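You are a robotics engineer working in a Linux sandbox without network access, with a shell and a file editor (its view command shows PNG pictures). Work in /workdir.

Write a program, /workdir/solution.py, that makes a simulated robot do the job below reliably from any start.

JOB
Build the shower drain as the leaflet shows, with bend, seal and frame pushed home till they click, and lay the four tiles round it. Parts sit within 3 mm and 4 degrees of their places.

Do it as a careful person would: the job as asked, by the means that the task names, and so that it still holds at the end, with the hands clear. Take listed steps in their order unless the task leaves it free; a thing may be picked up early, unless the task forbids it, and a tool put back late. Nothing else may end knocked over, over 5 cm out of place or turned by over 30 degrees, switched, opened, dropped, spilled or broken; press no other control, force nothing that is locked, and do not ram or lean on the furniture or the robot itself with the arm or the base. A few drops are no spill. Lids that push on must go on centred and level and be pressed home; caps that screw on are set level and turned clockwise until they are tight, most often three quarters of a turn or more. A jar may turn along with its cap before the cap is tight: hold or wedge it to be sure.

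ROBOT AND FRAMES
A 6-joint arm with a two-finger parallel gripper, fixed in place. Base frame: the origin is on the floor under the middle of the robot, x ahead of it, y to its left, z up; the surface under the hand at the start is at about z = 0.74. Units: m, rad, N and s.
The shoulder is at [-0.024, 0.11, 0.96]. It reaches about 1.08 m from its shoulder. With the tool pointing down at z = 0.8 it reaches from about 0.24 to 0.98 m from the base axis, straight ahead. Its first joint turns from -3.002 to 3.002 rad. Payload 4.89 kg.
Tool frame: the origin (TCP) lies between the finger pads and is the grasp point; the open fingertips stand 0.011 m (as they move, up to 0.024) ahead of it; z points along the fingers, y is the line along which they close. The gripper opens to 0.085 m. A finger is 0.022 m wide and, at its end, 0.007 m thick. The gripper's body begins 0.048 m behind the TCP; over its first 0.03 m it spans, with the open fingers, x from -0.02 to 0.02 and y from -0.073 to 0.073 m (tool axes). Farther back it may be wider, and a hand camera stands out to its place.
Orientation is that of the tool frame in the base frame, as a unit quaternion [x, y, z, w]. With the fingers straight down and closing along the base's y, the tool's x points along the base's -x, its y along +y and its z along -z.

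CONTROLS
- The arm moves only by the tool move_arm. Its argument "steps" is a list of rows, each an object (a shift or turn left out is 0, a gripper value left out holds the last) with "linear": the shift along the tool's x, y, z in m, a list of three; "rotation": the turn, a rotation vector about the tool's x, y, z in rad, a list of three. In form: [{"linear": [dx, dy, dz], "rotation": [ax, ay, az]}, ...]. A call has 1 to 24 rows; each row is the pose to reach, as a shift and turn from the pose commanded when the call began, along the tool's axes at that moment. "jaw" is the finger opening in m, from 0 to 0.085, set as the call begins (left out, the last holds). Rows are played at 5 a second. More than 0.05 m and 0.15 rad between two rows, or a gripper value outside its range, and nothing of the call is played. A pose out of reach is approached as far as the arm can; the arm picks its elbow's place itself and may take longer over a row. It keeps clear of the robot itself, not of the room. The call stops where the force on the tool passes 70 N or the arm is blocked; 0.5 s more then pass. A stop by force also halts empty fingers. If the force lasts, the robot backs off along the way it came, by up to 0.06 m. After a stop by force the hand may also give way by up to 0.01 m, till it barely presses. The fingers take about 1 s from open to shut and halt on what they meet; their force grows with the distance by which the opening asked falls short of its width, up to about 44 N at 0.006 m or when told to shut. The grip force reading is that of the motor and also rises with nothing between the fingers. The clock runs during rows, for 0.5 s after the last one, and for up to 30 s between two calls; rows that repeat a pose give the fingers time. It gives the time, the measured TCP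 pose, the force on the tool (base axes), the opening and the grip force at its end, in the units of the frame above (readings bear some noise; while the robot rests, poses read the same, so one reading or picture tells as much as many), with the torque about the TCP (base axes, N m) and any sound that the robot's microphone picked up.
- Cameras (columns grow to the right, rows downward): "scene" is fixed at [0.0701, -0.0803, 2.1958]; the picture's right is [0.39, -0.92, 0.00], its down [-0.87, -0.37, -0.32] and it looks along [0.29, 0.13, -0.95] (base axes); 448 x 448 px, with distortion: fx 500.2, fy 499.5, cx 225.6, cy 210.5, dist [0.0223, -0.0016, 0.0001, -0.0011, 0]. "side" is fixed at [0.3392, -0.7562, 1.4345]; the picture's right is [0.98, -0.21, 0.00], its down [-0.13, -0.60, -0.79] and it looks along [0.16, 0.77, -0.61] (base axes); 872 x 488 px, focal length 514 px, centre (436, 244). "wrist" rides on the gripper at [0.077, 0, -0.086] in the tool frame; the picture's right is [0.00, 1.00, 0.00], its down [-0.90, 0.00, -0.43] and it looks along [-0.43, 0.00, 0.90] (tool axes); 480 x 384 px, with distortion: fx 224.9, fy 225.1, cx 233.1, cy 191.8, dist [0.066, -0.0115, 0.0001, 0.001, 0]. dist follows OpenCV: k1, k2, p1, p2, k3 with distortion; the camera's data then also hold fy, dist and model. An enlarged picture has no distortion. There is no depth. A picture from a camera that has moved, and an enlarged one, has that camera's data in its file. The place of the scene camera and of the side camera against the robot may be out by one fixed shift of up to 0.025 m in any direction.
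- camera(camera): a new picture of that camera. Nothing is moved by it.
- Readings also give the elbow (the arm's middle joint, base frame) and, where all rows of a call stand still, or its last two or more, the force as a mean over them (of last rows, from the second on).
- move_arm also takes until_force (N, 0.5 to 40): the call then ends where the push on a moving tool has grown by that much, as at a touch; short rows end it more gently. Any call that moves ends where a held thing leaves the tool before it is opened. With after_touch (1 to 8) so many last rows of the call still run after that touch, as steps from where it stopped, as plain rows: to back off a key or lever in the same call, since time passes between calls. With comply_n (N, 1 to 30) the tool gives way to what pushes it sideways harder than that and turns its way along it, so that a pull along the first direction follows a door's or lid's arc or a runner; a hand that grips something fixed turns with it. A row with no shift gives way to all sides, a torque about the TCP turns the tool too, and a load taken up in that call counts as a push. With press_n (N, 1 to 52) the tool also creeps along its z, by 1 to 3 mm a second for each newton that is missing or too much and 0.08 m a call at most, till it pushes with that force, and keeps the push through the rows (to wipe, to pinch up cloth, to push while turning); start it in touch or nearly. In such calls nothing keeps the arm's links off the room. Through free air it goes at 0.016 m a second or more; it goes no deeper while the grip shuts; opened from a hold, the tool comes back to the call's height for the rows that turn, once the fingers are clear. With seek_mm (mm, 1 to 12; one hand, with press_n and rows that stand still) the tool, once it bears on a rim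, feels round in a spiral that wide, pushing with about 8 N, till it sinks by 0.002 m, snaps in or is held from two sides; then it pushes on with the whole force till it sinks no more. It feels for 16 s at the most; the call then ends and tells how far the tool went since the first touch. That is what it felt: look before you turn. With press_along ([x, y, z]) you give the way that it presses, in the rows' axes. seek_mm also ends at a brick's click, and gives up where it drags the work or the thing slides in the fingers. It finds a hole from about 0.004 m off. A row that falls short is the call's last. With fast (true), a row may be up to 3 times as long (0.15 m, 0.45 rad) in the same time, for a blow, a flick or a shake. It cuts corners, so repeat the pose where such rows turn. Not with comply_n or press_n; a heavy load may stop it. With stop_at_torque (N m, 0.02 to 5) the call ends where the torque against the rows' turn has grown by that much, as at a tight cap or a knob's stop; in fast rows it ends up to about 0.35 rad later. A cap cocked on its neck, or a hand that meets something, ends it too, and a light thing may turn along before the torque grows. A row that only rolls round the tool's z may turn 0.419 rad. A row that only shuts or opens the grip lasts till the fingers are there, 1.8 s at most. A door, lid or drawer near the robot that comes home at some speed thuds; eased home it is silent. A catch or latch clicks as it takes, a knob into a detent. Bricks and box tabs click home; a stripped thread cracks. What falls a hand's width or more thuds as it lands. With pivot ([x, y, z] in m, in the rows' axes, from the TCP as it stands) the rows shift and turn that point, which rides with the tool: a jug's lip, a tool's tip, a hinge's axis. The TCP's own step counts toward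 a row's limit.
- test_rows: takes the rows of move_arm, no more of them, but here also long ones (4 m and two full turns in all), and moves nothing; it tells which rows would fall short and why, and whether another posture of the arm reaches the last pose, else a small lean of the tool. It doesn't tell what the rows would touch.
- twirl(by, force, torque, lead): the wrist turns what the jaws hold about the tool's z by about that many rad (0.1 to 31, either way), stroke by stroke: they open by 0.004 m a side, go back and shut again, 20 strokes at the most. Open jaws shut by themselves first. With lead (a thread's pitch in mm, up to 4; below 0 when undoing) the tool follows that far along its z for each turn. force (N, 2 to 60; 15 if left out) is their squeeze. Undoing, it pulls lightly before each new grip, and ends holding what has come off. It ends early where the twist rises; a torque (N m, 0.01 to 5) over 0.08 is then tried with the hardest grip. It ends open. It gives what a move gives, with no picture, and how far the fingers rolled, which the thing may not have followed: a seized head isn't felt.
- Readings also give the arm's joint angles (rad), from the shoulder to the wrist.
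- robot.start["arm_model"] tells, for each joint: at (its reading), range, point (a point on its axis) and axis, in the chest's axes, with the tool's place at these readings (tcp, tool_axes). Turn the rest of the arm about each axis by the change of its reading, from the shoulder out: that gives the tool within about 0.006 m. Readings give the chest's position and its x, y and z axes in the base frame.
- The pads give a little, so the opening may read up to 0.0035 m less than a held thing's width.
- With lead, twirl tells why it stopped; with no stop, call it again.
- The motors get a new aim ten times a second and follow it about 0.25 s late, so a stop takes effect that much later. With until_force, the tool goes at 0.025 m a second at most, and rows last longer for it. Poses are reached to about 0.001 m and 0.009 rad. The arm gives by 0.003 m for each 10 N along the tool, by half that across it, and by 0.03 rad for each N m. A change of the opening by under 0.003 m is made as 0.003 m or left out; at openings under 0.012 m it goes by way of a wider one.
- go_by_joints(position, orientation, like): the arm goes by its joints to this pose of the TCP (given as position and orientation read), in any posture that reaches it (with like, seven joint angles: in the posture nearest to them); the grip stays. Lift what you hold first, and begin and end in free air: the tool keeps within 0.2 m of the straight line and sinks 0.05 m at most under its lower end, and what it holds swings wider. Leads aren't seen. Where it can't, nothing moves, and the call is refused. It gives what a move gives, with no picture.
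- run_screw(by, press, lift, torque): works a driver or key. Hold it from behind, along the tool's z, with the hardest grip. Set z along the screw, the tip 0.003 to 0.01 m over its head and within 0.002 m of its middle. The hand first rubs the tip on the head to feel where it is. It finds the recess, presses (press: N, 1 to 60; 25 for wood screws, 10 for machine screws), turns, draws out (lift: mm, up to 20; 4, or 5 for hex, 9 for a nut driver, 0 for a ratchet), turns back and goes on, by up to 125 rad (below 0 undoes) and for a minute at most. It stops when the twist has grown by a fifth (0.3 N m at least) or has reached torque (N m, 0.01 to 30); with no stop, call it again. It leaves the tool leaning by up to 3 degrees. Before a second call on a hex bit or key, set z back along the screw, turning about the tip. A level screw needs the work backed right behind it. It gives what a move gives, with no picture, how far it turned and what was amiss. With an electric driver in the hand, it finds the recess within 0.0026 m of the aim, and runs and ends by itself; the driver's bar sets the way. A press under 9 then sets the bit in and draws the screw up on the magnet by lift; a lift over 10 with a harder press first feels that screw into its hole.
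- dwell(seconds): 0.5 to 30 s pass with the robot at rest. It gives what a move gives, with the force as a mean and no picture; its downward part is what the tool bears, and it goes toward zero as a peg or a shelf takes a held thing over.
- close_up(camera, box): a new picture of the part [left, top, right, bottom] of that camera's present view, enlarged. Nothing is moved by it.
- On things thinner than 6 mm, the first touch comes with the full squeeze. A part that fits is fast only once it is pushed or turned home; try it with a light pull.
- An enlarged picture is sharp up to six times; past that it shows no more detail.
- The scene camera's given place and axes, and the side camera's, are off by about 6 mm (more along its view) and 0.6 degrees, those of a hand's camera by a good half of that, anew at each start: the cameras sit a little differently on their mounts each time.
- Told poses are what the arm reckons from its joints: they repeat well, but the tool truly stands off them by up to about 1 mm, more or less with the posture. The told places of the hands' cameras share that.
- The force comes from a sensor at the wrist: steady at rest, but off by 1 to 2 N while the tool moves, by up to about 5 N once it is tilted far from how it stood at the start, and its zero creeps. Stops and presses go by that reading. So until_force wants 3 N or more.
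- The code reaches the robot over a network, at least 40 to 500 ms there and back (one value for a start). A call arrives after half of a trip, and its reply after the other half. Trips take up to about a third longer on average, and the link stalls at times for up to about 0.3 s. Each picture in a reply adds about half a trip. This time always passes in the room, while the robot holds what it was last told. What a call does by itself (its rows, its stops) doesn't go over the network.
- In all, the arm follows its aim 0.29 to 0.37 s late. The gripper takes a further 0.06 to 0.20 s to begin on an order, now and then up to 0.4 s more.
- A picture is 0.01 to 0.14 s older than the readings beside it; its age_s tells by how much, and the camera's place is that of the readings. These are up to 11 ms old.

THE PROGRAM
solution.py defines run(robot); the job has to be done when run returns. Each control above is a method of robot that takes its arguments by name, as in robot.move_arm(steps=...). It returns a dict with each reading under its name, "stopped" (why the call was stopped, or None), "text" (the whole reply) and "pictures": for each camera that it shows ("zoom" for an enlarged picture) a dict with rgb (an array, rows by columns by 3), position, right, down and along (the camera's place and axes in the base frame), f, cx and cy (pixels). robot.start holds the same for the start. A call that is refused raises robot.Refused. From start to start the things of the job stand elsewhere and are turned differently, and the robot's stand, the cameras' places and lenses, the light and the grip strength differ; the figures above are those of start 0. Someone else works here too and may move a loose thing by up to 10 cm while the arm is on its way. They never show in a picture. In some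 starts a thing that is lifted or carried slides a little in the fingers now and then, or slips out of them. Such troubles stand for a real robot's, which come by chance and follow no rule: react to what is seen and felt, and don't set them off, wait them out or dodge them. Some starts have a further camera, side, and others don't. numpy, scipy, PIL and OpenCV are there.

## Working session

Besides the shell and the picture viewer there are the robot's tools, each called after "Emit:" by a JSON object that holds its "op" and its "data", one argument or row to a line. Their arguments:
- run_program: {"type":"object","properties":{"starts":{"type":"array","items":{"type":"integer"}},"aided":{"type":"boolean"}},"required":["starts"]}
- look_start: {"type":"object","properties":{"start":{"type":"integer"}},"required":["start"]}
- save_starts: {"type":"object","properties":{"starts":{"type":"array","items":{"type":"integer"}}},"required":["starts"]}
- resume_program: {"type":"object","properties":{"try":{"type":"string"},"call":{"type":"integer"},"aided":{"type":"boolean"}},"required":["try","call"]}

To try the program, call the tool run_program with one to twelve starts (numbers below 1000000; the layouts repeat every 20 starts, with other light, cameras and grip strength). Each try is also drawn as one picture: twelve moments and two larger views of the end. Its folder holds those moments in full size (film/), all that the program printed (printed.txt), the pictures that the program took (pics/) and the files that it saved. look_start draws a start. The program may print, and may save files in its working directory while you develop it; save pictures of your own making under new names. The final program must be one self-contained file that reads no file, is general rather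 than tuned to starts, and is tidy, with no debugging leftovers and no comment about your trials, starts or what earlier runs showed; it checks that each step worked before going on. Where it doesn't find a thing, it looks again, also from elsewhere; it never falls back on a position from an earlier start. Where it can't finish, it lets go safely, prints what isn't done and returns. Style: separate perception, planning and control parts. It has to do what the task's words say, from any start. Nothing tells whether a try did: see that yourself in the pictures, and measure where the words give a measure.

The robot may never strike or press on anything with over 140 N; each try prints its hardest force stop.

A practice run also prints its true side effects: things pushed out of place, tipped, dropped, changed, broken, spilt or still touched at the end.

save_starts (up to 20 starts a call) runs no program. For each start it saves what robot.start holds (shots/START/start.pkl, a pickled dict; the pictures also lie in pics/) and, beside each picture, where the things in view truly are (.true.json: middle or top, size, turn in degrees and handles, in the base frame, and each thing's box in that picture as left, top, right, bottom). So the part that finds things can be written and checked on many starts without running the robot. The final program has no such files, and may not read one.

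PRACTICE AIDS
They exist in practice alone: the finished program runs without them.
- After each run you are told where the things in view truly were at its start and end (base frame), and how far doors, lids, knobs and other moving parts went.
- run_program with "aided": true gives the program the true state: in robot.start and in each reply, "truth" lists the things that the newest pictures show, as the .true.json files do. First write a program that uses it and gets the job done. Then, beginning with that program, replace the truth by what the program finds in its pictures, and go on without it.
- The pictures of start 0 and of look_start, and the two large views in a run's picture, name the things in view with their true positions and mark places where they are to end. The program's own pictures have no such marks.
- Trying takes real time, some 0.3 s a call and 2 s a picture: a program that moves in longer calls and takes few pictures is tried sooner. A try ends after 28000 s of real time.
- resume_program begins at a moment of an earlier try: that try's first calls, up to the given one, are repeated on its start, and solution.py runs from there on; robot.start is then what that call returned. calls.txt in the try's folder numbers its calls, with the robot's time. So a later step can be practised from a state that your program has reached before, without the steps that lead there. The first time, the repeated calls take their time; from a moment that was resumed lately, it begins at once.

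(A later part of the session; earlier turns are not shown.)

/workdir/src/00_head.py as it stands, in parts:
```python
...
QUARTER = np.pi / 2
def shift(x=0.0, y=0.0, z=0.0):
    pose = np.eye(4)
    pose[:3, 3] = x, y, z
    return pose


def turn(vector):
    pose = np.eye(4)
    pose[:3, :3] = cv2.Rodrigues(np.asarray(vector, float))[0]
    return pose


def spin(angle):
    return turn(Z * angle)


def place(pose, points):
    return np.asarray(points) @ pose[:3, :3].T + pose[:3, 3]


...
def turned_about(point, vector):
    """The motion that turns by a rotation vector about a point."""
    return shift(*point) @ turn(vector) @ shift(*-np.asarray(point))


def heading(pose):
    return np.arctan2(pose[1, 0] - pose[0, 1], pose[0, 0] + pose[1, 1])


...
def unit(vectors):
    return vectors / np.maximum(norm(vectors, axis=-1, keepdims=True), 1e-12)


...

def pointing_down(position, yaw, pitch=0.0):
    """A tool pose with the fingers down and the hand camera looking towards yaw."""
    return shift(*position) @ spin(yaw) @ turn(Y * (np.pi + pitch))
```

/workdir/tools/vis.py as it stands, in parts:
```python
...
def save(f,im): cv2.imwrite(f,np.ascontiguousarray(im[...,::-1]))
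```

View /workdir/tmp/a.png

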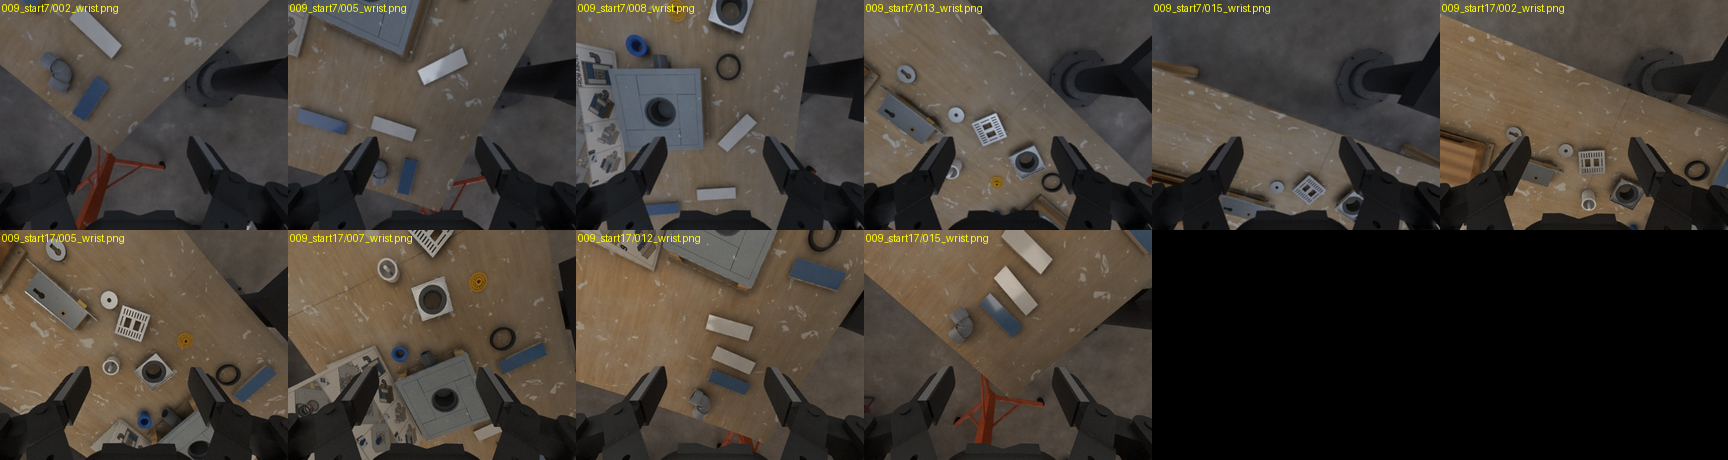

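```bash
cd /workdir && cat > src/10_shapes.py <<'E'
class Shape:
    """A rigid thing as the edges that it shows and the solids that hide them, given in mm."""

    def __init__(self, spacing, drawn=False):
        self.spacing = spacing
        self.drawn = drawn
        self.points = np.zeros((0, 3))
        self.tangents = np.zeros((0, 3))
        self.skin = np.zeros((0, 3))
        self.hull = np.zeros((0, 3))
        self.boxes, self.tubes, self.flanks = [], [], []

    @staticmethod
    def ring(radius, height, axis=Z, count=36):
        angle = np.linspace(0, 2 * np.pi, count, endpoint=False)[:, None]
        first = np.roll(axis, 1)
        spokes = np.cos(angle) * first + np.sin(angle) * np.cross(axis, first)
        return (radius * spokes + height * axis) / 1000

    def add_edge(self, points, tangents):
        self.points = np.vstack([self.points, points])
        self.tangents = np.vstack([self.tangents, unit(np.broadcast_to(tangents, points.shape))])

    def along(self, start, end):
        count = max(2, round(norm(end - start) / self.spacing))
        return (start + (np.arange(count)[:, None] + 0.5) / count * (end - start)) / 1000

    def line(self, start, end):
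        start, end = np.array(start, float), np.array(end, float)
        self.add_edge(self.along(start, end), end - start)

    def rectangle(self, x0, x1, y0, y1, z):
        corners = [(x0, y0, z), (x1, y0, z), (x1, y1, z), (x0, y1, z)]
        for k in range(4):
            self.line(corners[k - 1], corners[k])

    def circle(self, radius, height, axis=Z):
        points = self.ring(radius, height, axis, round(2 * np.pi * radius / self.spacing))
        self.add_edge(points, np.cross(axis, points))

    def box(self, x0, x1, y0, y1, z0, z1):
        self.boxes.append(np.array([[x0, y0, z0], [x1, y1, z1]]) / 1000)
        grid = np.meshgrid(np.linspace(x0, x1, 2 + int((x1 - x0) / 6)),
                           np.linspace(y0, y1, 2 + int((y1 - y0) / 6)), [z0, z1])
        self.hull = np.vstack([self.hull, np.stack(grid, -1).reshape(-1, 3) / 1000])

    def tube(self, inner, outer, low, high, axis=Z, flanks=True):
        self.tubes.append((inner / 1000, outer / 1000, low / 1000, high / 1000, axis))
        rings = [self.ring(outer, h, axis) for h in np.linspace(low, high, 2 + int((high - low) / 12))]
        self.hull = np.vstack([self.hull, *rings])
        if flanks:
            self.flanks.append((outer / 1000, self.along(low * axis, high * axis), axis))

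    def contains(self, points):
        inside = np.zeros(points.shape[:-1], bool)
        for low, high in self.boxes:
            inside |= ((points > low) & (points < high)).all(-1)
        for inner, outer, low, high, axis in self.tubes:
            height = points @ axis
            square = (points * points).sum(-1) - height * height
            inside |= (height > low) & (height < high) & (square >= inner ** 2) & (square < outer ** 2)
        return inside

    def hides(self, points, eye):
        """Which of the points (own axes) the thing hides from an eye."""
        steps = 0.0006 * np.arange(1, 40)[:, None, None] ** 1.35
        return self.contains(points + steps * unit(eye - points)).any(0)

    def edges_seen_from(self, eye):
        """The points and tangents of all edges and outlines in sight of an eye (own axes)."""
        points, tangents = [self.points], [self.tangents]
        for radius, spine, axis in self.flanks:
            across = eye - (eye @ axis) * axis
            cosine = radius / max(norm(across), radius)
            if cosine < 0.7:
                for side in (-1, 1):
                    aside = side * np.sqrt(1 - cosine ** 2) * np.cross(axis, unit(across))
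                    points.append(spine + radius * (cosine * unit(across) + aside))
                    tangents.append(np.broadcast_to(axis, spine.shape))
        points, tangents = np.vstack(points), np.vstack(tangents)
        seen = ~self.hides(points, eye)
        return points[seen], tangents[seen]


def board_shape():
    """The floor piece: origin in the middle of its top, x along the outlet; edges are its tile marks."""
    shape = Shape(5, drawn=True)
    for k in range(4):
        shape.line(*place(spin(k * QUARTER), [(104.3, -101, 0), (104.3, 101, 0)]))
        shape.line(*place(spin(k * QUARTER), [(52.1, -47, 0), (52.1, 47, 0)]))
    shape.skin = Shape.ring(88, 0)
    return shape


def outlet_shape():
    """The outlet pipe under the floor piece, in the floor piece's axes."""
    shape = Shape(2)
    shape.tube(16, 20, 122, 158, X)
    shape.circle(19, 160, X)
    shape.skin = shape.along(np.array([135.0, 0, 20.1]), np.array([155.0, 0, 20.1]))
    return shape


def bend_shape():
    """Origin where the pipe axes meet; the socket along -x goes on the outlet, the other is along y."""
    shape = Shape(2)
    for axis in (-X, Y):
        shape.tube(20.5, 25.2, 28.5, 60, axis)
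        shape.tube(0, 20, 0, 28, axis)
        shape.circle(25.2, 28.5, axis)
        shape.circle(25.2, 60, axis)
        shape.skin = np.vstack([shape.skin, Shape.ring(25.3, 45, axis)])
    return shape


def seal_shape():
    shape = Shape(3)
    shape.tube(31.6, 40, 0, 9.5, flanks=False)
    shape.tube(34, 40, 9.5, 12, flanks=False)
    for radius, height in ((40, 12), (40, 0), (31.6, 0), (31.6, 9.5)):
        shape.circle(radius, height)
    shape.skin = Shape.ring(36.5, 12)
    return shape


def frame_shape():
    shape = Shape(3)
    shape.tube(28, 31, 0, 30, flanks=False)
    shape.box(-50, 50, -50, 50, 30, 30.4)
    for side in (-1, 1):
        low, high = sorted((side * 47.5, side * 50))
        shape.box(low, high, -50, 50, 30, 40)
        shape.box(-50, 50, low, high, 30, 40)
    shape.rectangle(-50, 50, -50, 50, 40)
    shape.rectangle(-47.5, 47.5, -47.5, 47.5, 40)
    shape.circle(42.4, 33)
    shape.circle(28, 30.5)
    shape.skin = Shape.ring(36, 33)
    return shape


def cup_shape():
    shape = Shape(2)
    shape.tube(22, 27.4, 0, 45)
    shape.tube(0, 27, 0, 4, flanks=False)
    shape.tube(0, 5, 0, 65, flanks=False)
    for radius, height in ((27.4, 45), (22, 45), (27.4, 2.5)):
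        shape.circle(radius, height)
    shape.skin = np.vstack([Shape.ring(24.7, 45), Shape.ring(27.5, 25)])
    return shape


def dip_tube_shape():
    shape = Shape(2)
    shape.tube(14.5, 27.3, 32, 38, flanks=False)
    shape.tube(18.4, 27.3, 32, 42)
    shape.tube(14.5, 18, 0, 32)
    for radius, height in ((27.3, 42), (27.3, 32), (14.5, 38), (18, 0)):
        shape.circle(radius, height)
    shape.skin = np.vstack([Shape.ring(22, 42), Shape.ring(18.1, 14)])
    return shape


def sieve_shape():
    shape = Shape(2)
    shape.tube(5.7, 27, 0, 3, flanks=False)
    shape.tube(5.7, 9.3, 3, 12, flanks=False)
    for radius, height in ((27, 3), (27, 0), (5.7, 12), (5.7, 0)):
        shape.circle(radius, height)
    shape.skin = np.vstack([Shape.ring(18, 3), Shape.ring(18, 0)])
    return shape


def grate_shape():
    """The two finger windows lie side by side along x."""
    shape = Shape(4)
    shape.box(-47, 47, -47, 47, 0, 5)
    shape.rectangle(-47, 47, -47, 47, 5)
    for side in (-1, 1):
        shape.rectangle(side * 6, side * 26, -16, 16, 5)
        shape.rectangle(side * 34, side * 38, -16, 16, 5)
        for x in range(-36, 37, 9):
            shape.line((x - 2, side * 23, 5), (x - 2, side * 39, 5))
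            shape.line((x + 2, side * 23, 5), (x + 2, side * 39, 5))
    shape.skin = shape.along(np.array([-40.0, 19, 5]), np.array([40.0, 19, 5]))
    return shape


def tile_shape():
    """The long side lies along x."""
    shape = Shape(3)
    shape.box(-76.5, 76.5, -25, 25, 0, 10)
    shape.rectangle(-76.5, 76.5, -25, 25, 10)
    shape.rectangle(-76.5, 76.5, -25, 25, 0)
    shape.skin = shape.along(np.array([-68.0, 0, 10]), np.array([68.0, 0, 10]))
    return shape


def fingertip_lead(opening):
    """How far the fingertips stand ahead of the TCP; the finger links swing on an arc."""
    return np.sqrt(0.0572 ** 2 - (opening / 2 - 0.006) ** 2) - 0.033


def finger_boxes(opening):
    """Both fingers and their links as boxes (low corner, high corner) in the tool's axes."""
    half, tip = opening / 2, fingertip_lead(opening)
    one_side = np.array([[[-0.011, half, tip - 0.008], [0.011, half + 0.0075, tip]],
                         [[-0.011, half, tip - 0.036], [0.011, half + 0.013, tip - 0.008]],
                         [[-0.015, half, tip - 0.056], [0.015, half + 0.034, tip - 0.036]],
                         [[-0.020, 0.0, -0.06], [0.020, min(half + 0.055, 0.075), tip - 0.056]]])
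    return np.vstack([one_side, np.sort(one_side * [1, -1, 1], axis=1)])


E
cat > src/20_see.py <<'E'
# ======================================================================================
# Perception
# ======================================================================================

class View:
    """A picture with its camera. The mount error is shared by all views of the hand camera."""

    def __init__(self, picture, mount_error, tool=None, opening=0.0):
        self.rgb = np.asarray(picture['rgb'], np.float32)
        self.size = np.array(self.rgb.shape[1::-1])
        self.focal = np.array([picture['f'], picture.get('fy', picture['f'])])
        self.centre = np.array([picture['cx'], picture['cy']]) - 0.5
        self.dist = np.array(picture.get('dist', np.zeros(5)), float)
        axes = np.column_stack([picture['right'], picture['down'], picture['along']])
        self.told = shift(*picture['position']) @ turn(Rotation.from_matrix(axes).as_rotvec())
        self.mount_error = mount_error
        self.tool = tool
        self.blocked = np.zeros(self.rgb.shape[:2], np.uint8)
        if tool is not None:
            self.block_fingers(opening)

    @property
    def pose(self):
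        return self.told @ shift(*self.mount_error[:3]) @ turn(self.mount_error[3:])

    @property
    def eye(self):
        return self.pose[:3, 3]

    def block_fingers(self, opening):
        margin = 0.001 if self.mount_error.any() else 0.005
        for box in finger_boxes(opening) + [[-margin], [margin]]:
            corners = np.stack(np.meshgrid(*box.T), -1).reshape(-1, 3)
            pixels = self.project(place(self.tool, corners))
            cv2.fillConvexPoly(self.blocked, cv2.convexHull(pixels.round().astype(np.int32)), 1)

    def project(self, points):
        pose = self.pose
        local = (points - pose[:3, 3]) @ pose[:3, :3]
        x, y = np.moveaxis(local[..., :2] / np.maximum(local[..., 2:], 0.01), -1, 0)
        k1, k2, p1, p2, k3 = self.dist
        square = np.minimum(x * x + y * y, 3)
        gain = 1 + square * (k1 + square * (k2 + square * k3))
        bent = np.stack([x * gain + 2 * p1 * x * y + p2 * (square + 2 * x * x),
                         y * gain + 2 * p2 * x * y + p1 * (square + 2 * y * y)], -1)
        return self.centre + self.focal * bent

    def shows(self, pixels):
        within = ((pixels > 3) & (pixels < self.size - 4)).all(-1)
        index = np.clip(pixels, 0, self.size - 1).astype(int)
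        return within & (self.blocked[index[..., 1], index[..., 0]] == 0)

    def sample(self, pixels):
        pixels = np.clip(pixels, -1, self.size).astype(np.float32)
        return cv2.remap(self.rgb, pixels, None, cv2.INTER_LINEAR, borderMode=cv2.BORDER_REPLICATE)

    def scale_at(self, point):
        """Pixels per metre."""
        return self.focal[0] / norm(point - self.eye)

    def from_above(self, xs, ys, height):
        """The picture laid on a level plane (indexed by x, then y), and where it is valid."""
        pixels = self.project(np.stack(np.meshgrid(xs, ys, [height], indexing='ij'), -1)[:, :, 0])
        return self.sample(pixels), self.shows(pixels)

    def colours(self, shape, pose):
        """The colours of a thing's skin, as far as it is in sight."""
        skin = shape.skin[~shape.hides(shape.skin, place(inv(pose), self.eye))]
        pixels = self.project(place(pose, skin))
        pixels = pixels[self.shows(pixels)]
        return self.sample(pixels[None])[0] if len(pixels) else np.zeros((0, 3))


def blueness(colours):
    return np.log((colours[..., 2] + 4) / (colours[..., 0] + 4))


class EdgeMatch:
    """A shape's edge points in one view, each with the picture's edges found across it."""

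    FAR = 30.0

    def __init__(self, view, shape, pose, reach, screens=()):
        self.view = view
        points, tangents = shape.edges_seen_from(place(inv(pose), view.eye))
        seen = view.shows(view.project(place(pose, points)))
        for screen, screen_pose in screens:
            seen &= ~screen.hides(place(inv(screen_pose) @ pose, points), place(inv(screen_pose), view.eye))
        self.in_sight = seen.mean() if len(seen) else 0.0
        self.points = points[seen]
        self.pixels = view.project(place(pose, self.points))
        self.ways = unit(view.project(place(pose, self.points + 1e-4 * tangents[seen])) - self.pixels)
        self.normals = self.ways[:, ::-1] * [-1, 1]
        self.scale = view.scale_at(pose[:3, 3])
        self.reach = max(2.5, reach * self.scale)
        self.found = self.scan(shape.drawn) if seen.any() else np.zeros((0, 1))

    def scan(self, drawn):
        """The offsets in pixels of the strongest steps (or dark lines) along each normal."""
        offsets = np.arange(-self.reach - 3, self.reach + 3.1, 0.5)
        spots = self.pixels[:, None] + offsets[:, None] * self.normals[:, None]
        profile = sum(self.view.sample(spots + k * self.ways[:, None]) for k in (-1.5, -0.5, 0.5, 1.5)) / 4
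        if drawn:
            strength = 4 * ndimage.gaussian_filter1d(profile.mean(2), 2, axis=1, order=2, truncate=6)
        else:
            strength = 2 * norm(ndimage.gaussian_filter1d(profile, 1.5, axis=1, order=1), axis=2) / np.sqrt(3)
        contrast = strength / (ndimage.gaussian_filter1d(profile.mean(2), 4, axis=1) + 25)
        before, here, after = strength[:, :-2], strength[:, 1:-1], strength[:, 2:]
        peak = (here > before) & (here >= after) & (np.abs(offsets[1:-1]) <= self.reach)
        merit = contrast[:, 1:-1] * peak
        peak &= (merit > (0.012 if drawn else 0.022)) & (merit > 0.2 * merit.max(1, keepdims=True))
        exact = offsets[1:-1] + 0.25 * (before - after) / np.minimum(before - 2 * here + after, -1e-6)
        best = np.argsort(-merit, axis=1)[:, :4]
        return np.take_along_axis(np.where(peak, exact, 1e3), best, axis=1)

    def misses(self, pose):
        """How far, in pixels, each edge point lies from the nearest edge in the picture."""
        moved = ((self.view.project(place(pose, self.points)) - self.pixels) * self.normals).sum(1)
        gaps = moved[:, None] - self.found
        return np.clip(gaps[np.arange(len(gaps)), np.abs(gaps).argmin(1)], -self.FAR, self.FAR)

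    def agrees(self, pose):
        return np.abs(self.misses(pose)) < max(0.9, 0.0005 * self.scale)


@dataclass
class Sighting:
    pose: np.ndarray
    support: float  # the share of the edges in sight that the picture bears out
    in_sight: float  # the share of the edges that lie in the picture and clear of the fingers


def robust_solve(misses, spread, softness, start):
    """The parameters, held to zero by their spread, that bring the most misses to nothing."""
    def residuals(values):
        gaps = misses(values * spread)
        return np.concatenate([0.5 * gaps / np.hypot(gaps, softness), values])
    return least_squares(residuals, start / spread, max_nfev=12).x * spread


LYING = np.array([0.01, 0.01, 0.0003, 1e-4, 1e-4, 0.1])
LOOSE = np.array([0.005, 0.005, 0.005, 0.1, 0.1, 0.1])


def fit(views, shape, pose, spread=LYING, reach=0.004, screens=()):
    """Moves a pose till the shape's edges lie on those in the pictures.

    The spread tells how far it may be off, as shifts along and turns about the base's axes.
    """
    middle = place(pose, shape.points.mean(0))

    def moved(change):
        return shift(*change[:3]) @ turned_about(middle, change[3:]) @ pose

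    change = np.zeros(6)
    for span in (reach, reach / 2, 0.0008):
        matches = [EdgeMatch(view, shape, moved(change), span, screens) for view in views]
        if sum(len(match.points) for match in matches) < 12:
            return Sighting(pose, 0.0, 0.0)
        for share in (0.7, 0.3):
            change = robust_solve(lambda c: np.concatenate([match.misses(moved(c)) for match in matches]),
                                  spread, share * matches[0].reach, change)
    support = np.concatenate([match.agrees(moved(change)) for match in matches]).mean()
    return Sighting(moved(change), support, np.mean([match.in_sight for match in matches]))


def calibrate(views, shape, pose):
    """Finds the hand camera's mount error (set in place) and the pose of a level, marked thing."""
    mount_error = views[0].mount_error
    spread = np.array([0.02, 0.02, 0.02, 0.05, 0.005, 0.005, 0.005, 0.01, 0.01, 0.01])

    def adopt(values):
        mount_error[:] = values[4:]
        return shift(*values[:3]) @ pose @ spin(values[3])

    values = np.r_[np.zeros(4), mount_error]
    for span in (0.014, 0.005, 0.002, 0.001):
        matches = [EdgeMatch(view, shape, adopt(values), span) for view in views]
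        for share in (0.7, 0.3):
            values = robust_solve(lambda v: np.concatenate([match.misses(adopt(v)) for match in matches]),
                                  spread, share * matches[0].reach, values)
    found = adopt(values)
    return Sighting(found, min(match.agrees(found).mean() for match in matches), 1.0)


class EdgeMap:
    """How strongly a picture, laid on a level plane, shows an edge of each direction."""

    DIRECTIONS = 12
    CELL = 48

    def __init__(self, view, middle, radius, height, step):
        self.view, self.height, self.step = view, height, step
        self.xs, self.ys = (np.arange(m - radius, m + radius, step) for m in middle[:2])
        fine = int(np.clip(np.ceil(step * view.scale_at(np.r_[middle[:2], height]) - 0.2), 1, 4))
        within = (np.arange(fine) - (fine - 1) / 2) * step / fine
        picture, valid = view.from_above((self.xs[:, None] + within).ravel(),
                                         (self.ys[:, None] + within).ravel(), height)
        picture = np.log(cv2.resize(picture, (len(self.ys), len(self.xs)), interpolation=cv2.INTER_AREA) + 20)
        self.valid = ndimage.binary_erosion(valid[::fine, ::fine])
        dx, dy = (cv2.Sobel(picture, cv2.CV_32F, *order) / 8 for order in ((0, 1), (1, 0)))
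        angles = np.arange(self.DIRECTIONS) * np.pi / self.DIRECTIONS
        across = np.array([norm(dy * np.float32(np.cos(a)) - dx * np.float32(np.sin(a)), axis=2) for a in angles])
        excess = np.maximum(across - 1.5 * np.roll(across, self.DIRECTIONS // 2, axis=0) - 0.015, 0)
        strength = np.where(self.valid, 255 * excess / (excess + 0.06), 40).astype(np.uint8)
        self.strength = strength // 2 + ndimage.maximum_filter(strength, (1, 3, 3)) // 2

    def search(self, shape, rest, period, count):
        """The likeliest poses of a shape that lies as in the pose rest, shifted and spun anyhow."""
        points, tangents = shape.edges_seen_from(place(inv(rest), rest[:3, 3] + [0.02, 0.01, 3]))
        thin = slice(None, None, 1 + len(points) // 160)
        points, tangents = points[thin] @ rest[:3, :3].T, tangents[thin] @ rest[:3, :3].T
        rise = points[:, 2:] + rest[2, 3] - self.height
        extent = norm(points[:, :2], axis=1).max()
        yaws = np.linspace(0, period, max(1, round(period * extent / (2.2 * self.step))), endpoint=False)
        pad = int((extent + 3 * np.abs(rise).max()) / self.step) + 2
        padded = np.pad(self.strength, ((0, 0), (pad, pad + self.CELL), (pad, pad + self.CELL)))
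        windows = np.lib.stride_tricks.sliding_window_view(padded, (self.CELL, self.CELL), axis=(1, 2))
        outlines = [place(spin(yaw), points)[:, :2] for yaw in yaws]
        angles = np.arctan2(tangents[:, 1], tangents[:, 0]) + yaws[:, None]
        layers = np.round(angles * self.DIRECTIONS / np.pi).astype(int) % self.DIRECTIONS
        score, best_yaw = np.zeros((2, len(self.xs) + self.CELL, len(self.ys) + self.CELL))
        eye = self.view.eye
        for i in range(0, len(self.xs), self.CELL):
            for j in range(0, len(self.ys), self.CELL):
                cell = np.s_[i:i + self.CELL, j:j + self.CELL]
                if not self.valid[cell].any():
                    continue
                slant = ([self.xs[cell[0]].mean(), self.ys[cell[1]].mean()] - eye[:2]) / (eye[2] - self.height)
                sums = []
                for outline, layer in zip(outlines, layers):
                    at = np.round((outline + rise * np.clip(slant, -2, 2)) / self.step).astype(int) + pad
                    sums.append(windows[layer, at[:, 0] + i, at[:, 1] + j].sum(0, dtype=np.uint16))
                score[cell], best_yaw[cell] = np.max(sums, 0), yaws[np.argmax(sums, 0)]
        score = score[:len(self.xs), :len(self.ys)] * self.valid / (255 * len(points))
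        peaks = np.argwhere((score == ndimage.maximum_filter(score, int(0.03 / self.step))) & (score > 0.2))
        peaks = sorted(map(tuple, peaks), key=lambda at: -score[at])[:count]
        return [shift(self.xs[i], self.ys[j]) @ spin(best_yaw[i, j]) @ shift(*-rest[:2, 3]) @ rest for i, j in peaks]


E
cat > tmp/t1.py <<'E'
import glob,pickle,json,time,sys
exec(''.join(open(f).read() for f in sorted(glob.glob('src/[012]*.py'))))
np.set_printoptions(precision=3,suppress=True,linewidth=170)
S={'waste bend':(bend_shape(),0.025,2*np.pi,0.025),'lip seal':(seal_shape(),0,0,0.01),'drain frame':(frame_shape(),0,QUARTER,0.04),'trap cup':(cup_shape(),0,0,0.04),'dip tube':(dip_tube_shape(),0,0,0.04),'hair sieve':(sieve_shape(),0,0,0.01),'drain grate':(grate_shape(),0.018,np.pi,0.025),'floor tile':(tile_shape(),0,np.pi,0.01),'board':(board_shape(),0.082,QUARTER,0.082)}
out={n:[] for n in S}
for s in (1,3,4,7,8,12,16,17):
    th={}
    for f in glob.glob(f'shots/{s}/pics/*.true.json'):
        for t in json.load(open(f))['things']: th[(t['name'],tuple(t['centre']))]=t
    t0=time.time(); ts=0
    for pic in pickle.load(open(f'runs/009_start{s}/survey.pkl','rb')):
        v=View(pic,np.zeros(6)); M=shift(0.077,0,-0.086); M[:3,:3]=np.array([[0,1,0],[-0.903,0,-0.429],[-0.429,0,0.903]]).T
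        v=View(pic,np.zeros(6),v.told@inv(M),0.085)
        maps={}
        for n,(sh,z,per,h) in S.items():
            t1=time.time()
            if h not in maps: maps[h]=EdgeMap(v,v.eye,0.5,0.74+h,0.0025)
            C=maps[h].search(sh,shift(0,0,0.74+z),per,5 if 'tile' in n else 3); ts+=time.time()-t1
            for k,p in enumerate(C):
                f=fit([v],sh,p,spread=LYING*[1,1,20,1,1,1],reach=0.006)
                c=place(f.pose,[-0.0175,0.0175,0]) if 'bend' in n else f.pose[:3,3]
                d=[(norm(c[:2]-t['centre'][:2]),t['name'],tuple(t['centre'])) for t in th.values() if n in t['name']] or [(0 if f.support>0.7 else 1,'board',0)]
                col=v.colours(sh,f.pose)
                if f.in_sight>0.75 and len(col): out[n].append((s,min(d),f.support,k,float(np.median(blueness(col))),float(np.median(col))))
    print(s,time.time()-t0,ts)
for n,L in out.items():
    good={}
    for s,d,sup,k,b,l in L:
        if d[0]<0.018: good.setdefault((s,d[1][:1],d[2]),[]).append((round(float(sup),2),round(b,2),round(l)))
    print(n,len(good),[(k[0],k[1],len(g),*max(g)) for k,g in good.items()][:12], 'min',min(max(g)[0] for g in good.values()))
    print('   bad',sorted([(round(float(sup),2),s,round(float(d[0]),2),round(b,2),round(l)) for s,d,sup,k,b,l in L if d[0]>=0.018])[::-1][:5])
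E
python3 tmp/t1.py
```

```text
1 18.931618213653564 7.293182849884033
3 19.614290714263916 7.445458173751831
4 18.18404197692871 6.937987804412842
7 17.071497440338135 6.522930860519409
8 17.689255952835083 6.763989448547363
12 17.212366104125977 6.657572269439697
16 16.827757596969604 6.4347007274627686
17 16.24046540260315 6.224700450897217
waste bend 4 [(1, 'w', 1, 0.92, -0.05, 123), (3, 'w', 1, 0.92, 0.03, 100), (12, 'w', 1, 0.93, 0.22, 129), (17, 'w', 1, 0.9, -0.07, 87)] min 0.9
   bad [(0.7, 17, 1.02, -0.1, 149), (0.65, 17, 1.01, -0.11, 130), (0.64, 12, 0.95, 0.13, 190), (0.63, 7, 0.99, 0.11, 144), (0.62, 17, 1.03, -0.11, 111)]
lip seal 8 [(1, 'l', 2, 0.9, -0.18, 39), (3, 'l', 2, 1.0, -0.12, 36), (4, 'l', 2, 0.84, -0.14, 30), (7, 'l', 2, 1.0, 0.03, 29), (8, 'l', 2, 0.83, -0.04, 39), (12, 'l', 2, 0.81, 0.11, 45), (16, 'l', 2, 0.94, -0.28, 27), (17, 'l', 2, 0.9, -0.21, 23)] min 0.81
   bad [(0.61, 17, 0.27, -0.07, 27), (0.61, 1, 0.31, -0.03, 48), (0.6, 17, 0.39, -0.09, 155), (0.58, 17, 0.39, -0.13, 104), (0.57, 4, 0.23, -0.05, 165)]
drain frame 8 [(1, 'd', 2, 0.8, -0.03, 70), (3, 'd', 2, 0.79, 0.06, 46), (4, 'd', 1, 0.72, -0.02, 65), (7, 'd', 2, 0.74, 0.19, 53), (8, 'd', 2, 0.75, 0.15, 58), (12, 'd', 2, 0.72, 0.25, 92), (16, 'd', 2, 0.72, -0.07, 58), (17, 'd', 2, 0.8, -0.06, 49)] min 0.72
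   bad [(0.53, 17, 0.18, -0.13, 100), (0.53, 1, 0.26, -0.07, 175), (0.52, 12, 0.12, 0.16, 200), (0.51, 17, 0.18, -0.09, 141), (0.51, 8, 0.49, -0.03, 109)]
trap cup 8 [(1, 't', 1, 0.8, -0.11, 193), (3, 't', 1, 0.71, -0.04, 171), (4, 't', 1, 0.74, -0.09, 179), (7, 't', 1, 0.74, 0.06, 162), (8, 't', 2, 0.79, 0.02, 210), (12, 't', 2, 0.86, 0.12, 223), (16, 't', 1, 0.73, -0.14, 136), (17, 't', 2, 0.77, -0.12, 153)] min 0.71
   bad [(0.91, 7, 0.27, 0.06, 39), (0.9, 1, 0.16, -0.21, 46), (0.87, 4, 0.21, -0.2, 40), (0.71, 16, 0.31, -0.42, 49), (0.62, 1, 0.83, -0.08, 89)]
dip tube 8 [(1, 'd', 2, 0.96, 0.62, 117), (3, 'd', 1, 0.78, 0.99, 75), (4, 'd', 2, 0.82, 0.93, 87), (7, 'd', 1, 0.82, 1.19, 62), (8, 'd', 2, 0.94, 0.85, 109), (12, 'd', 1, 0.77, 1.15, 111), (16, 'd', 2, 1.0, 0.72, 76), (17, 'd', 2, 0.87, 0.85, 63)] min 0.77
   bad [(0.77, 12, 0.19, 0.0, 50), (0.73, 16, 0.12, -0.37, 34), (0.73, 7, 0.28, -0.1, 43), (0.69, 16, 0.12, -0.35, 36), (0.68, 8, 0.24, 0.04, 181)]
hair sieve 8 [(1, 'h', 1, 0.98, -1.36, 141), (3, 'h', 2, 0.96, -1.14, 117), (4, 'h', 2, 0.97, -1.55, 89), (7, 'h', 2, 0.97, -1.11, 112), (8, 'h', 2, 0.95, -1.1, 137), (12, 'h', 2, 1.0, -0.79, 153), (16, 'h', 2, 0.97, -1.69, 94), (17, 'h', 1, 0.97, -1.6, 92)] min 0.95
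   bad [(0.98, 8, 0.6, 0.06, 244), (0.97, 17, 0.29, -0.08, 173), (0.97, 4, 0.6, -0.03, 217), (0.95, 1, 0.3, -0.01, 255), (0.93, 16, 0.28, -0.08, 175)]
drain grate 8 [(1, 'd', 2, 1.0, -0.06, 210), (3, 'd', 1, 1.0, 0.02, 189), (4, 'd', 2, 1.0, -0.04, 162), (7, 'd', 2, 1.0, 0.12, 192), (8, 'd', 2, 1.0, 0.07, 241), (12, 'd', 1, 1.0, 0.1, 252), (16, 'd', 2, 1.0, -0.07, 188), (17, 'd', 2, 1.0, -0.08, 167)] min 1.0
   bad [(0.73, 12, 0.02, 0.08, 255), (0.59, 1, 0.03, -0.41, 54), (0.56, 16, 0.03, -0.38, 70), (0.56, 7, 0.03, -0.1, 67), (0.55, 12, 0.03, 0.15, 163)]
floor tile 32 [(1, 'b', 2, 0.98, 0.06, 202), (1, 'b', 2, 1.0, 0.02, 222), (1, 'w', 2, 1.0, -0.11, 213), (1, 'w', 2, 0.92, -0.12, 194), (3, 'b', 2, 0.96, 0.47, 94), (3, 'w', 2, 1.0, -0.04, 171), (3, 'w', 1, 0.75, -0.05, 164), (3, 'b', 1, 0.75, 0.58, 75), (4, 'w', 2, 1.0, -0.09, 175), (4, 'w', 3, 1.0, -0.1, 137), (4, 'b', 1, 0.99, 0.5, 70), (4, 'b', 2, 1.0, 0.21, 110)] min 0.75
   bad [(0.81, 17, 0.57, -0.17, 107), (0.76, 3, 0.71, -1.47, 41), (0.74, 3, 0.33, -0.01, 51), (0.73, 16, 0.26, -0.42, 55), (0.73, 3, 0.44, -0.08, 118)]
board 6 [(1, 'b', 1, 1.0, -0.01, 133), (4, 'b', 1, 1.0, 0.02, 110), (7, 'b', 1, 1.0, 0.21, 104), (8, 'b', 1, 0.77, 0.14, 148), (12, 'b', 1, 1.0, 0.25, 157), (17, 'b', 1, 1.0, -0.03, 94)] min 0.77
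   bad [(0.67, 17, 1.0, -0.04, 91), (0.67, 4, 1.0, 0.01, 106), (0.64, 12, 1.0, 0.25, 140), (0.61, 8, 1.0, 0.14, 138), (0.6, 4, 1.0, 0.01, 102)]
```

```bash
cd /workdir && python3 - <<'E'
s=open('src/10_shapes.py').read()
s=s.replace("self.boxes, self.tubes, self.flanks = [], [], []","self.boxes, self.tubes, self.balls, self.flanks = [], [], [], []")
s=s.replace("""    def contains(self, points):
        inside = np.zeros(points.shape[:-1], bool)
""","""    def hose(self, radius, spine):
        spine, radius = spine / 1000, radius / 1000
        self.flanks.append((radius, spine, unit(np.gradient(spine, axis=0))))
        for centre in spine[::4]:
            self.balls.append((centre, radius - 0.0002))
            self.hull = np.vstack([self.hull, centre + self.ring(1000 * radius, 0)])

    def contains(self, points):
        inside = np.zeros(points.shape[:-1], bool)
        for centre, radius in self.balls:
            inside |= norm(points - centre, axis=-1) < radius
""")
s=s.replace("""            across = eye - (eye @ axis) * axis
            cosine = radius / max(norm(across), radius)
            if cosine < 0.7:
                for side in (-1, 1):
                    aside = side * np.sqrt(1 - cosine ** 2) * np.cross(axis, unit(across))
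                    points.append(spine + radius * (cosine * unit(across) + aside))
                    tangents.append(np.broadcast_to(axis, spine.shape))
""","""            across = np.cross(axis, np.cross(eye - spine, axis))
            cosine = radius / np.maximum(norm(across, axis=1, keepdims=True), radius)
            sideways = cosine[:, 0] < 0.7
            for side in (-1, 1):
                aside = side * np.sqrt(1 - cosine ** 2) * np.cross(axis, unit(across))
                points.append((spine + radius * (cosine * unit(across) + aside))[sideways])
                tangents.append(np.broadcast_to(axis, spine.shape)[sideways])
""")
s=s.replace("""        shape.tube(0, 20, 0, 28, axis)
""","""        shape.tube(0, 20, 20, 28, axis)
""")
s=s.replace("""Shape.ring(25.3, 45, axis)])
""","""Shape.ring(25.3, 45, axis)])
    arc = np.linspace(0, QUARTER, 29)[:, None]
    shape.hose(20, 20 * ((np.sin(arc) - 1) * X + (1 - np.cos(arc)) * Y))
""")
open('src/10_shapes.py','w').write(s)
E
cat > tools/dev.py <<'E'
import glob,pickle,json,time,sys
exec(''.join(open(f).read() for f in sorted(glob.glob('/workdir/src/[0-8]*.py'))))
np.set_printoptions(precision=4,suppress=True,linewidth=170)
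MOUNT=shift(0.077,0,-0.086); MOUNT[:3,:3]=np.array([[0,1,0],[-0.903,0,-0.429],[-0.429,0,0.903]]).T
def mkview(pic,err,opening=0.085):
    return View(pic,err,View(pic,err).told@inv(MOUNT),opening)
def overlay(v,sh,pose,k=1):
    im=(255*(v.rgb/255)**0.7).astype(np.uint8); im[v.blocked>0]//=2
    im=cv2.resize(im,None,fx=k,fy=k,interpolation=cv2.INTER_CUBIC)
    m=EdgeMatch(v,sh,pose,0.0008)
    if len(m.points):
      for p,ok in zip(m.pixels,m.agrees(pose)): cv2.circle(im,tuple(int(x) for x in np.round(((p+0.5)*k-0.5)*16)),16,(0,255,0) if ok else (255,0,0),-1,cv2.LINE_AA,4)
    return im
def sheet(I,f='tmp/a.png',cols=4,scale=1):
    I=list(I)
    while len(I)%cols: I.append(I[0]*0)
    im=np.vstack([np.hstack(I[k:k+cols]) for k in range(0,len(I),cols)])
    cv2.imwrite(f,cv2.resize(im,None,fx=scale,fy=scale,interpolation=cv2.INTER_AREA)[...,::-1])
E
cat > tmp/t2.py <<'E'
exec(open('tools/dev.py').read())
L=pickle.load(open('runs/004_start0/log.pkl','rb')); L5=pickle.load(open('runs/005_start0/log.pkl','rb'))
err=np.zeros(6)
V=[mkview(l['zoom'],err) for l in L if l['name']=='board']+[mkview(l['full'],err) for l in L+L5 if l['name'] in('lip seal','hair sieve','spigot')]
t=time.time(); b=calibrate(V,board_shape(),shift(0.63,0.03,0.822)@spin(-QUARTER)); print(b.pose[:3,3],heading(b.pose)+QUARTER,b.support,err,time.time()-t)
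np.save('tmp/err0.npy',err)
S={'waste bend':(bend_shape(),shift(0.536,0.534,0.765)@spin(np.radians(-87))@shift(0.0175,-0.0175)),'lip seal':(seal_shape(),shift(0.659,-0.164,0.74)),'drain frame':(frame_shape(),shift(0.363,-0.164,0.74)@spin(np.radians(-58))),'trap cup':(cup_shape(),shift(0.65,-0.293,0.74)),'dip tube':(dip_tube_shape(),shift(0.636,-0.391,0.74)),'hair sieve':(sieve_shape(),shift(0.568,-0.15,0.74)),'drain grate':(grate_shape(),shift(0.418,-0.327,0.758)@spin(np.radians(-82))),'spigot':(outlet_shape(),b.pose@shift(0,0,-0.046))}
I=[]
for n,(sh,p) in S.items():
    V=[mkview(l['zoom'],err) for l in L+L5 if l['name']==n]
    f=fit(V,sh,p,LYING*[1,1,20,1,1,1],0.002); print(n,(f.pose[:3,3]-p[:3,3])*1000,np.degrees(heading(f.pose@inv(p))),f.support)
    I+=[overlay(v,sh,f.pose) for v in V[:2]]
sheet(I)
E
python3 tmp/t2.py
```

```text
[0.6293 0.0281 0.8221] 0.0010711253539013033 0.8378378378378378 [ 0.0003  0.0009  0.0043  0.008   0.0082 -0.0037] 0.5975914001464844
waste bend [-0.438   1.1565 -0.9669] -0.2970569942665365 0.695024077046549
lip seal [-0.7957  0.71   -0.6613] 1.5924856055795948 0.7821100917431193
drain frame [-0.763   1.1096 -0.0787] 0.2648975859276004 0.8331257783312578
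trap cup [-0.6597  1.1288 -0.694 ] -0.011188583051647778 0.811704834605598
dip tube [-0.56    0.5243 -0.389 ] 0.004304557812786379 0.8357771260997068
hair sieve [-0.8578  1.3082 -0.1177] 0.006586242072844037 0.9925093632958801
drain grate [-0.5355  1.2615 -0.2771] -0.3512372123827833 0.8569277108433735
spigot [-0.9921 -0.0977 -0.4891] 0.4175477434938192 0.8115942028985508
```

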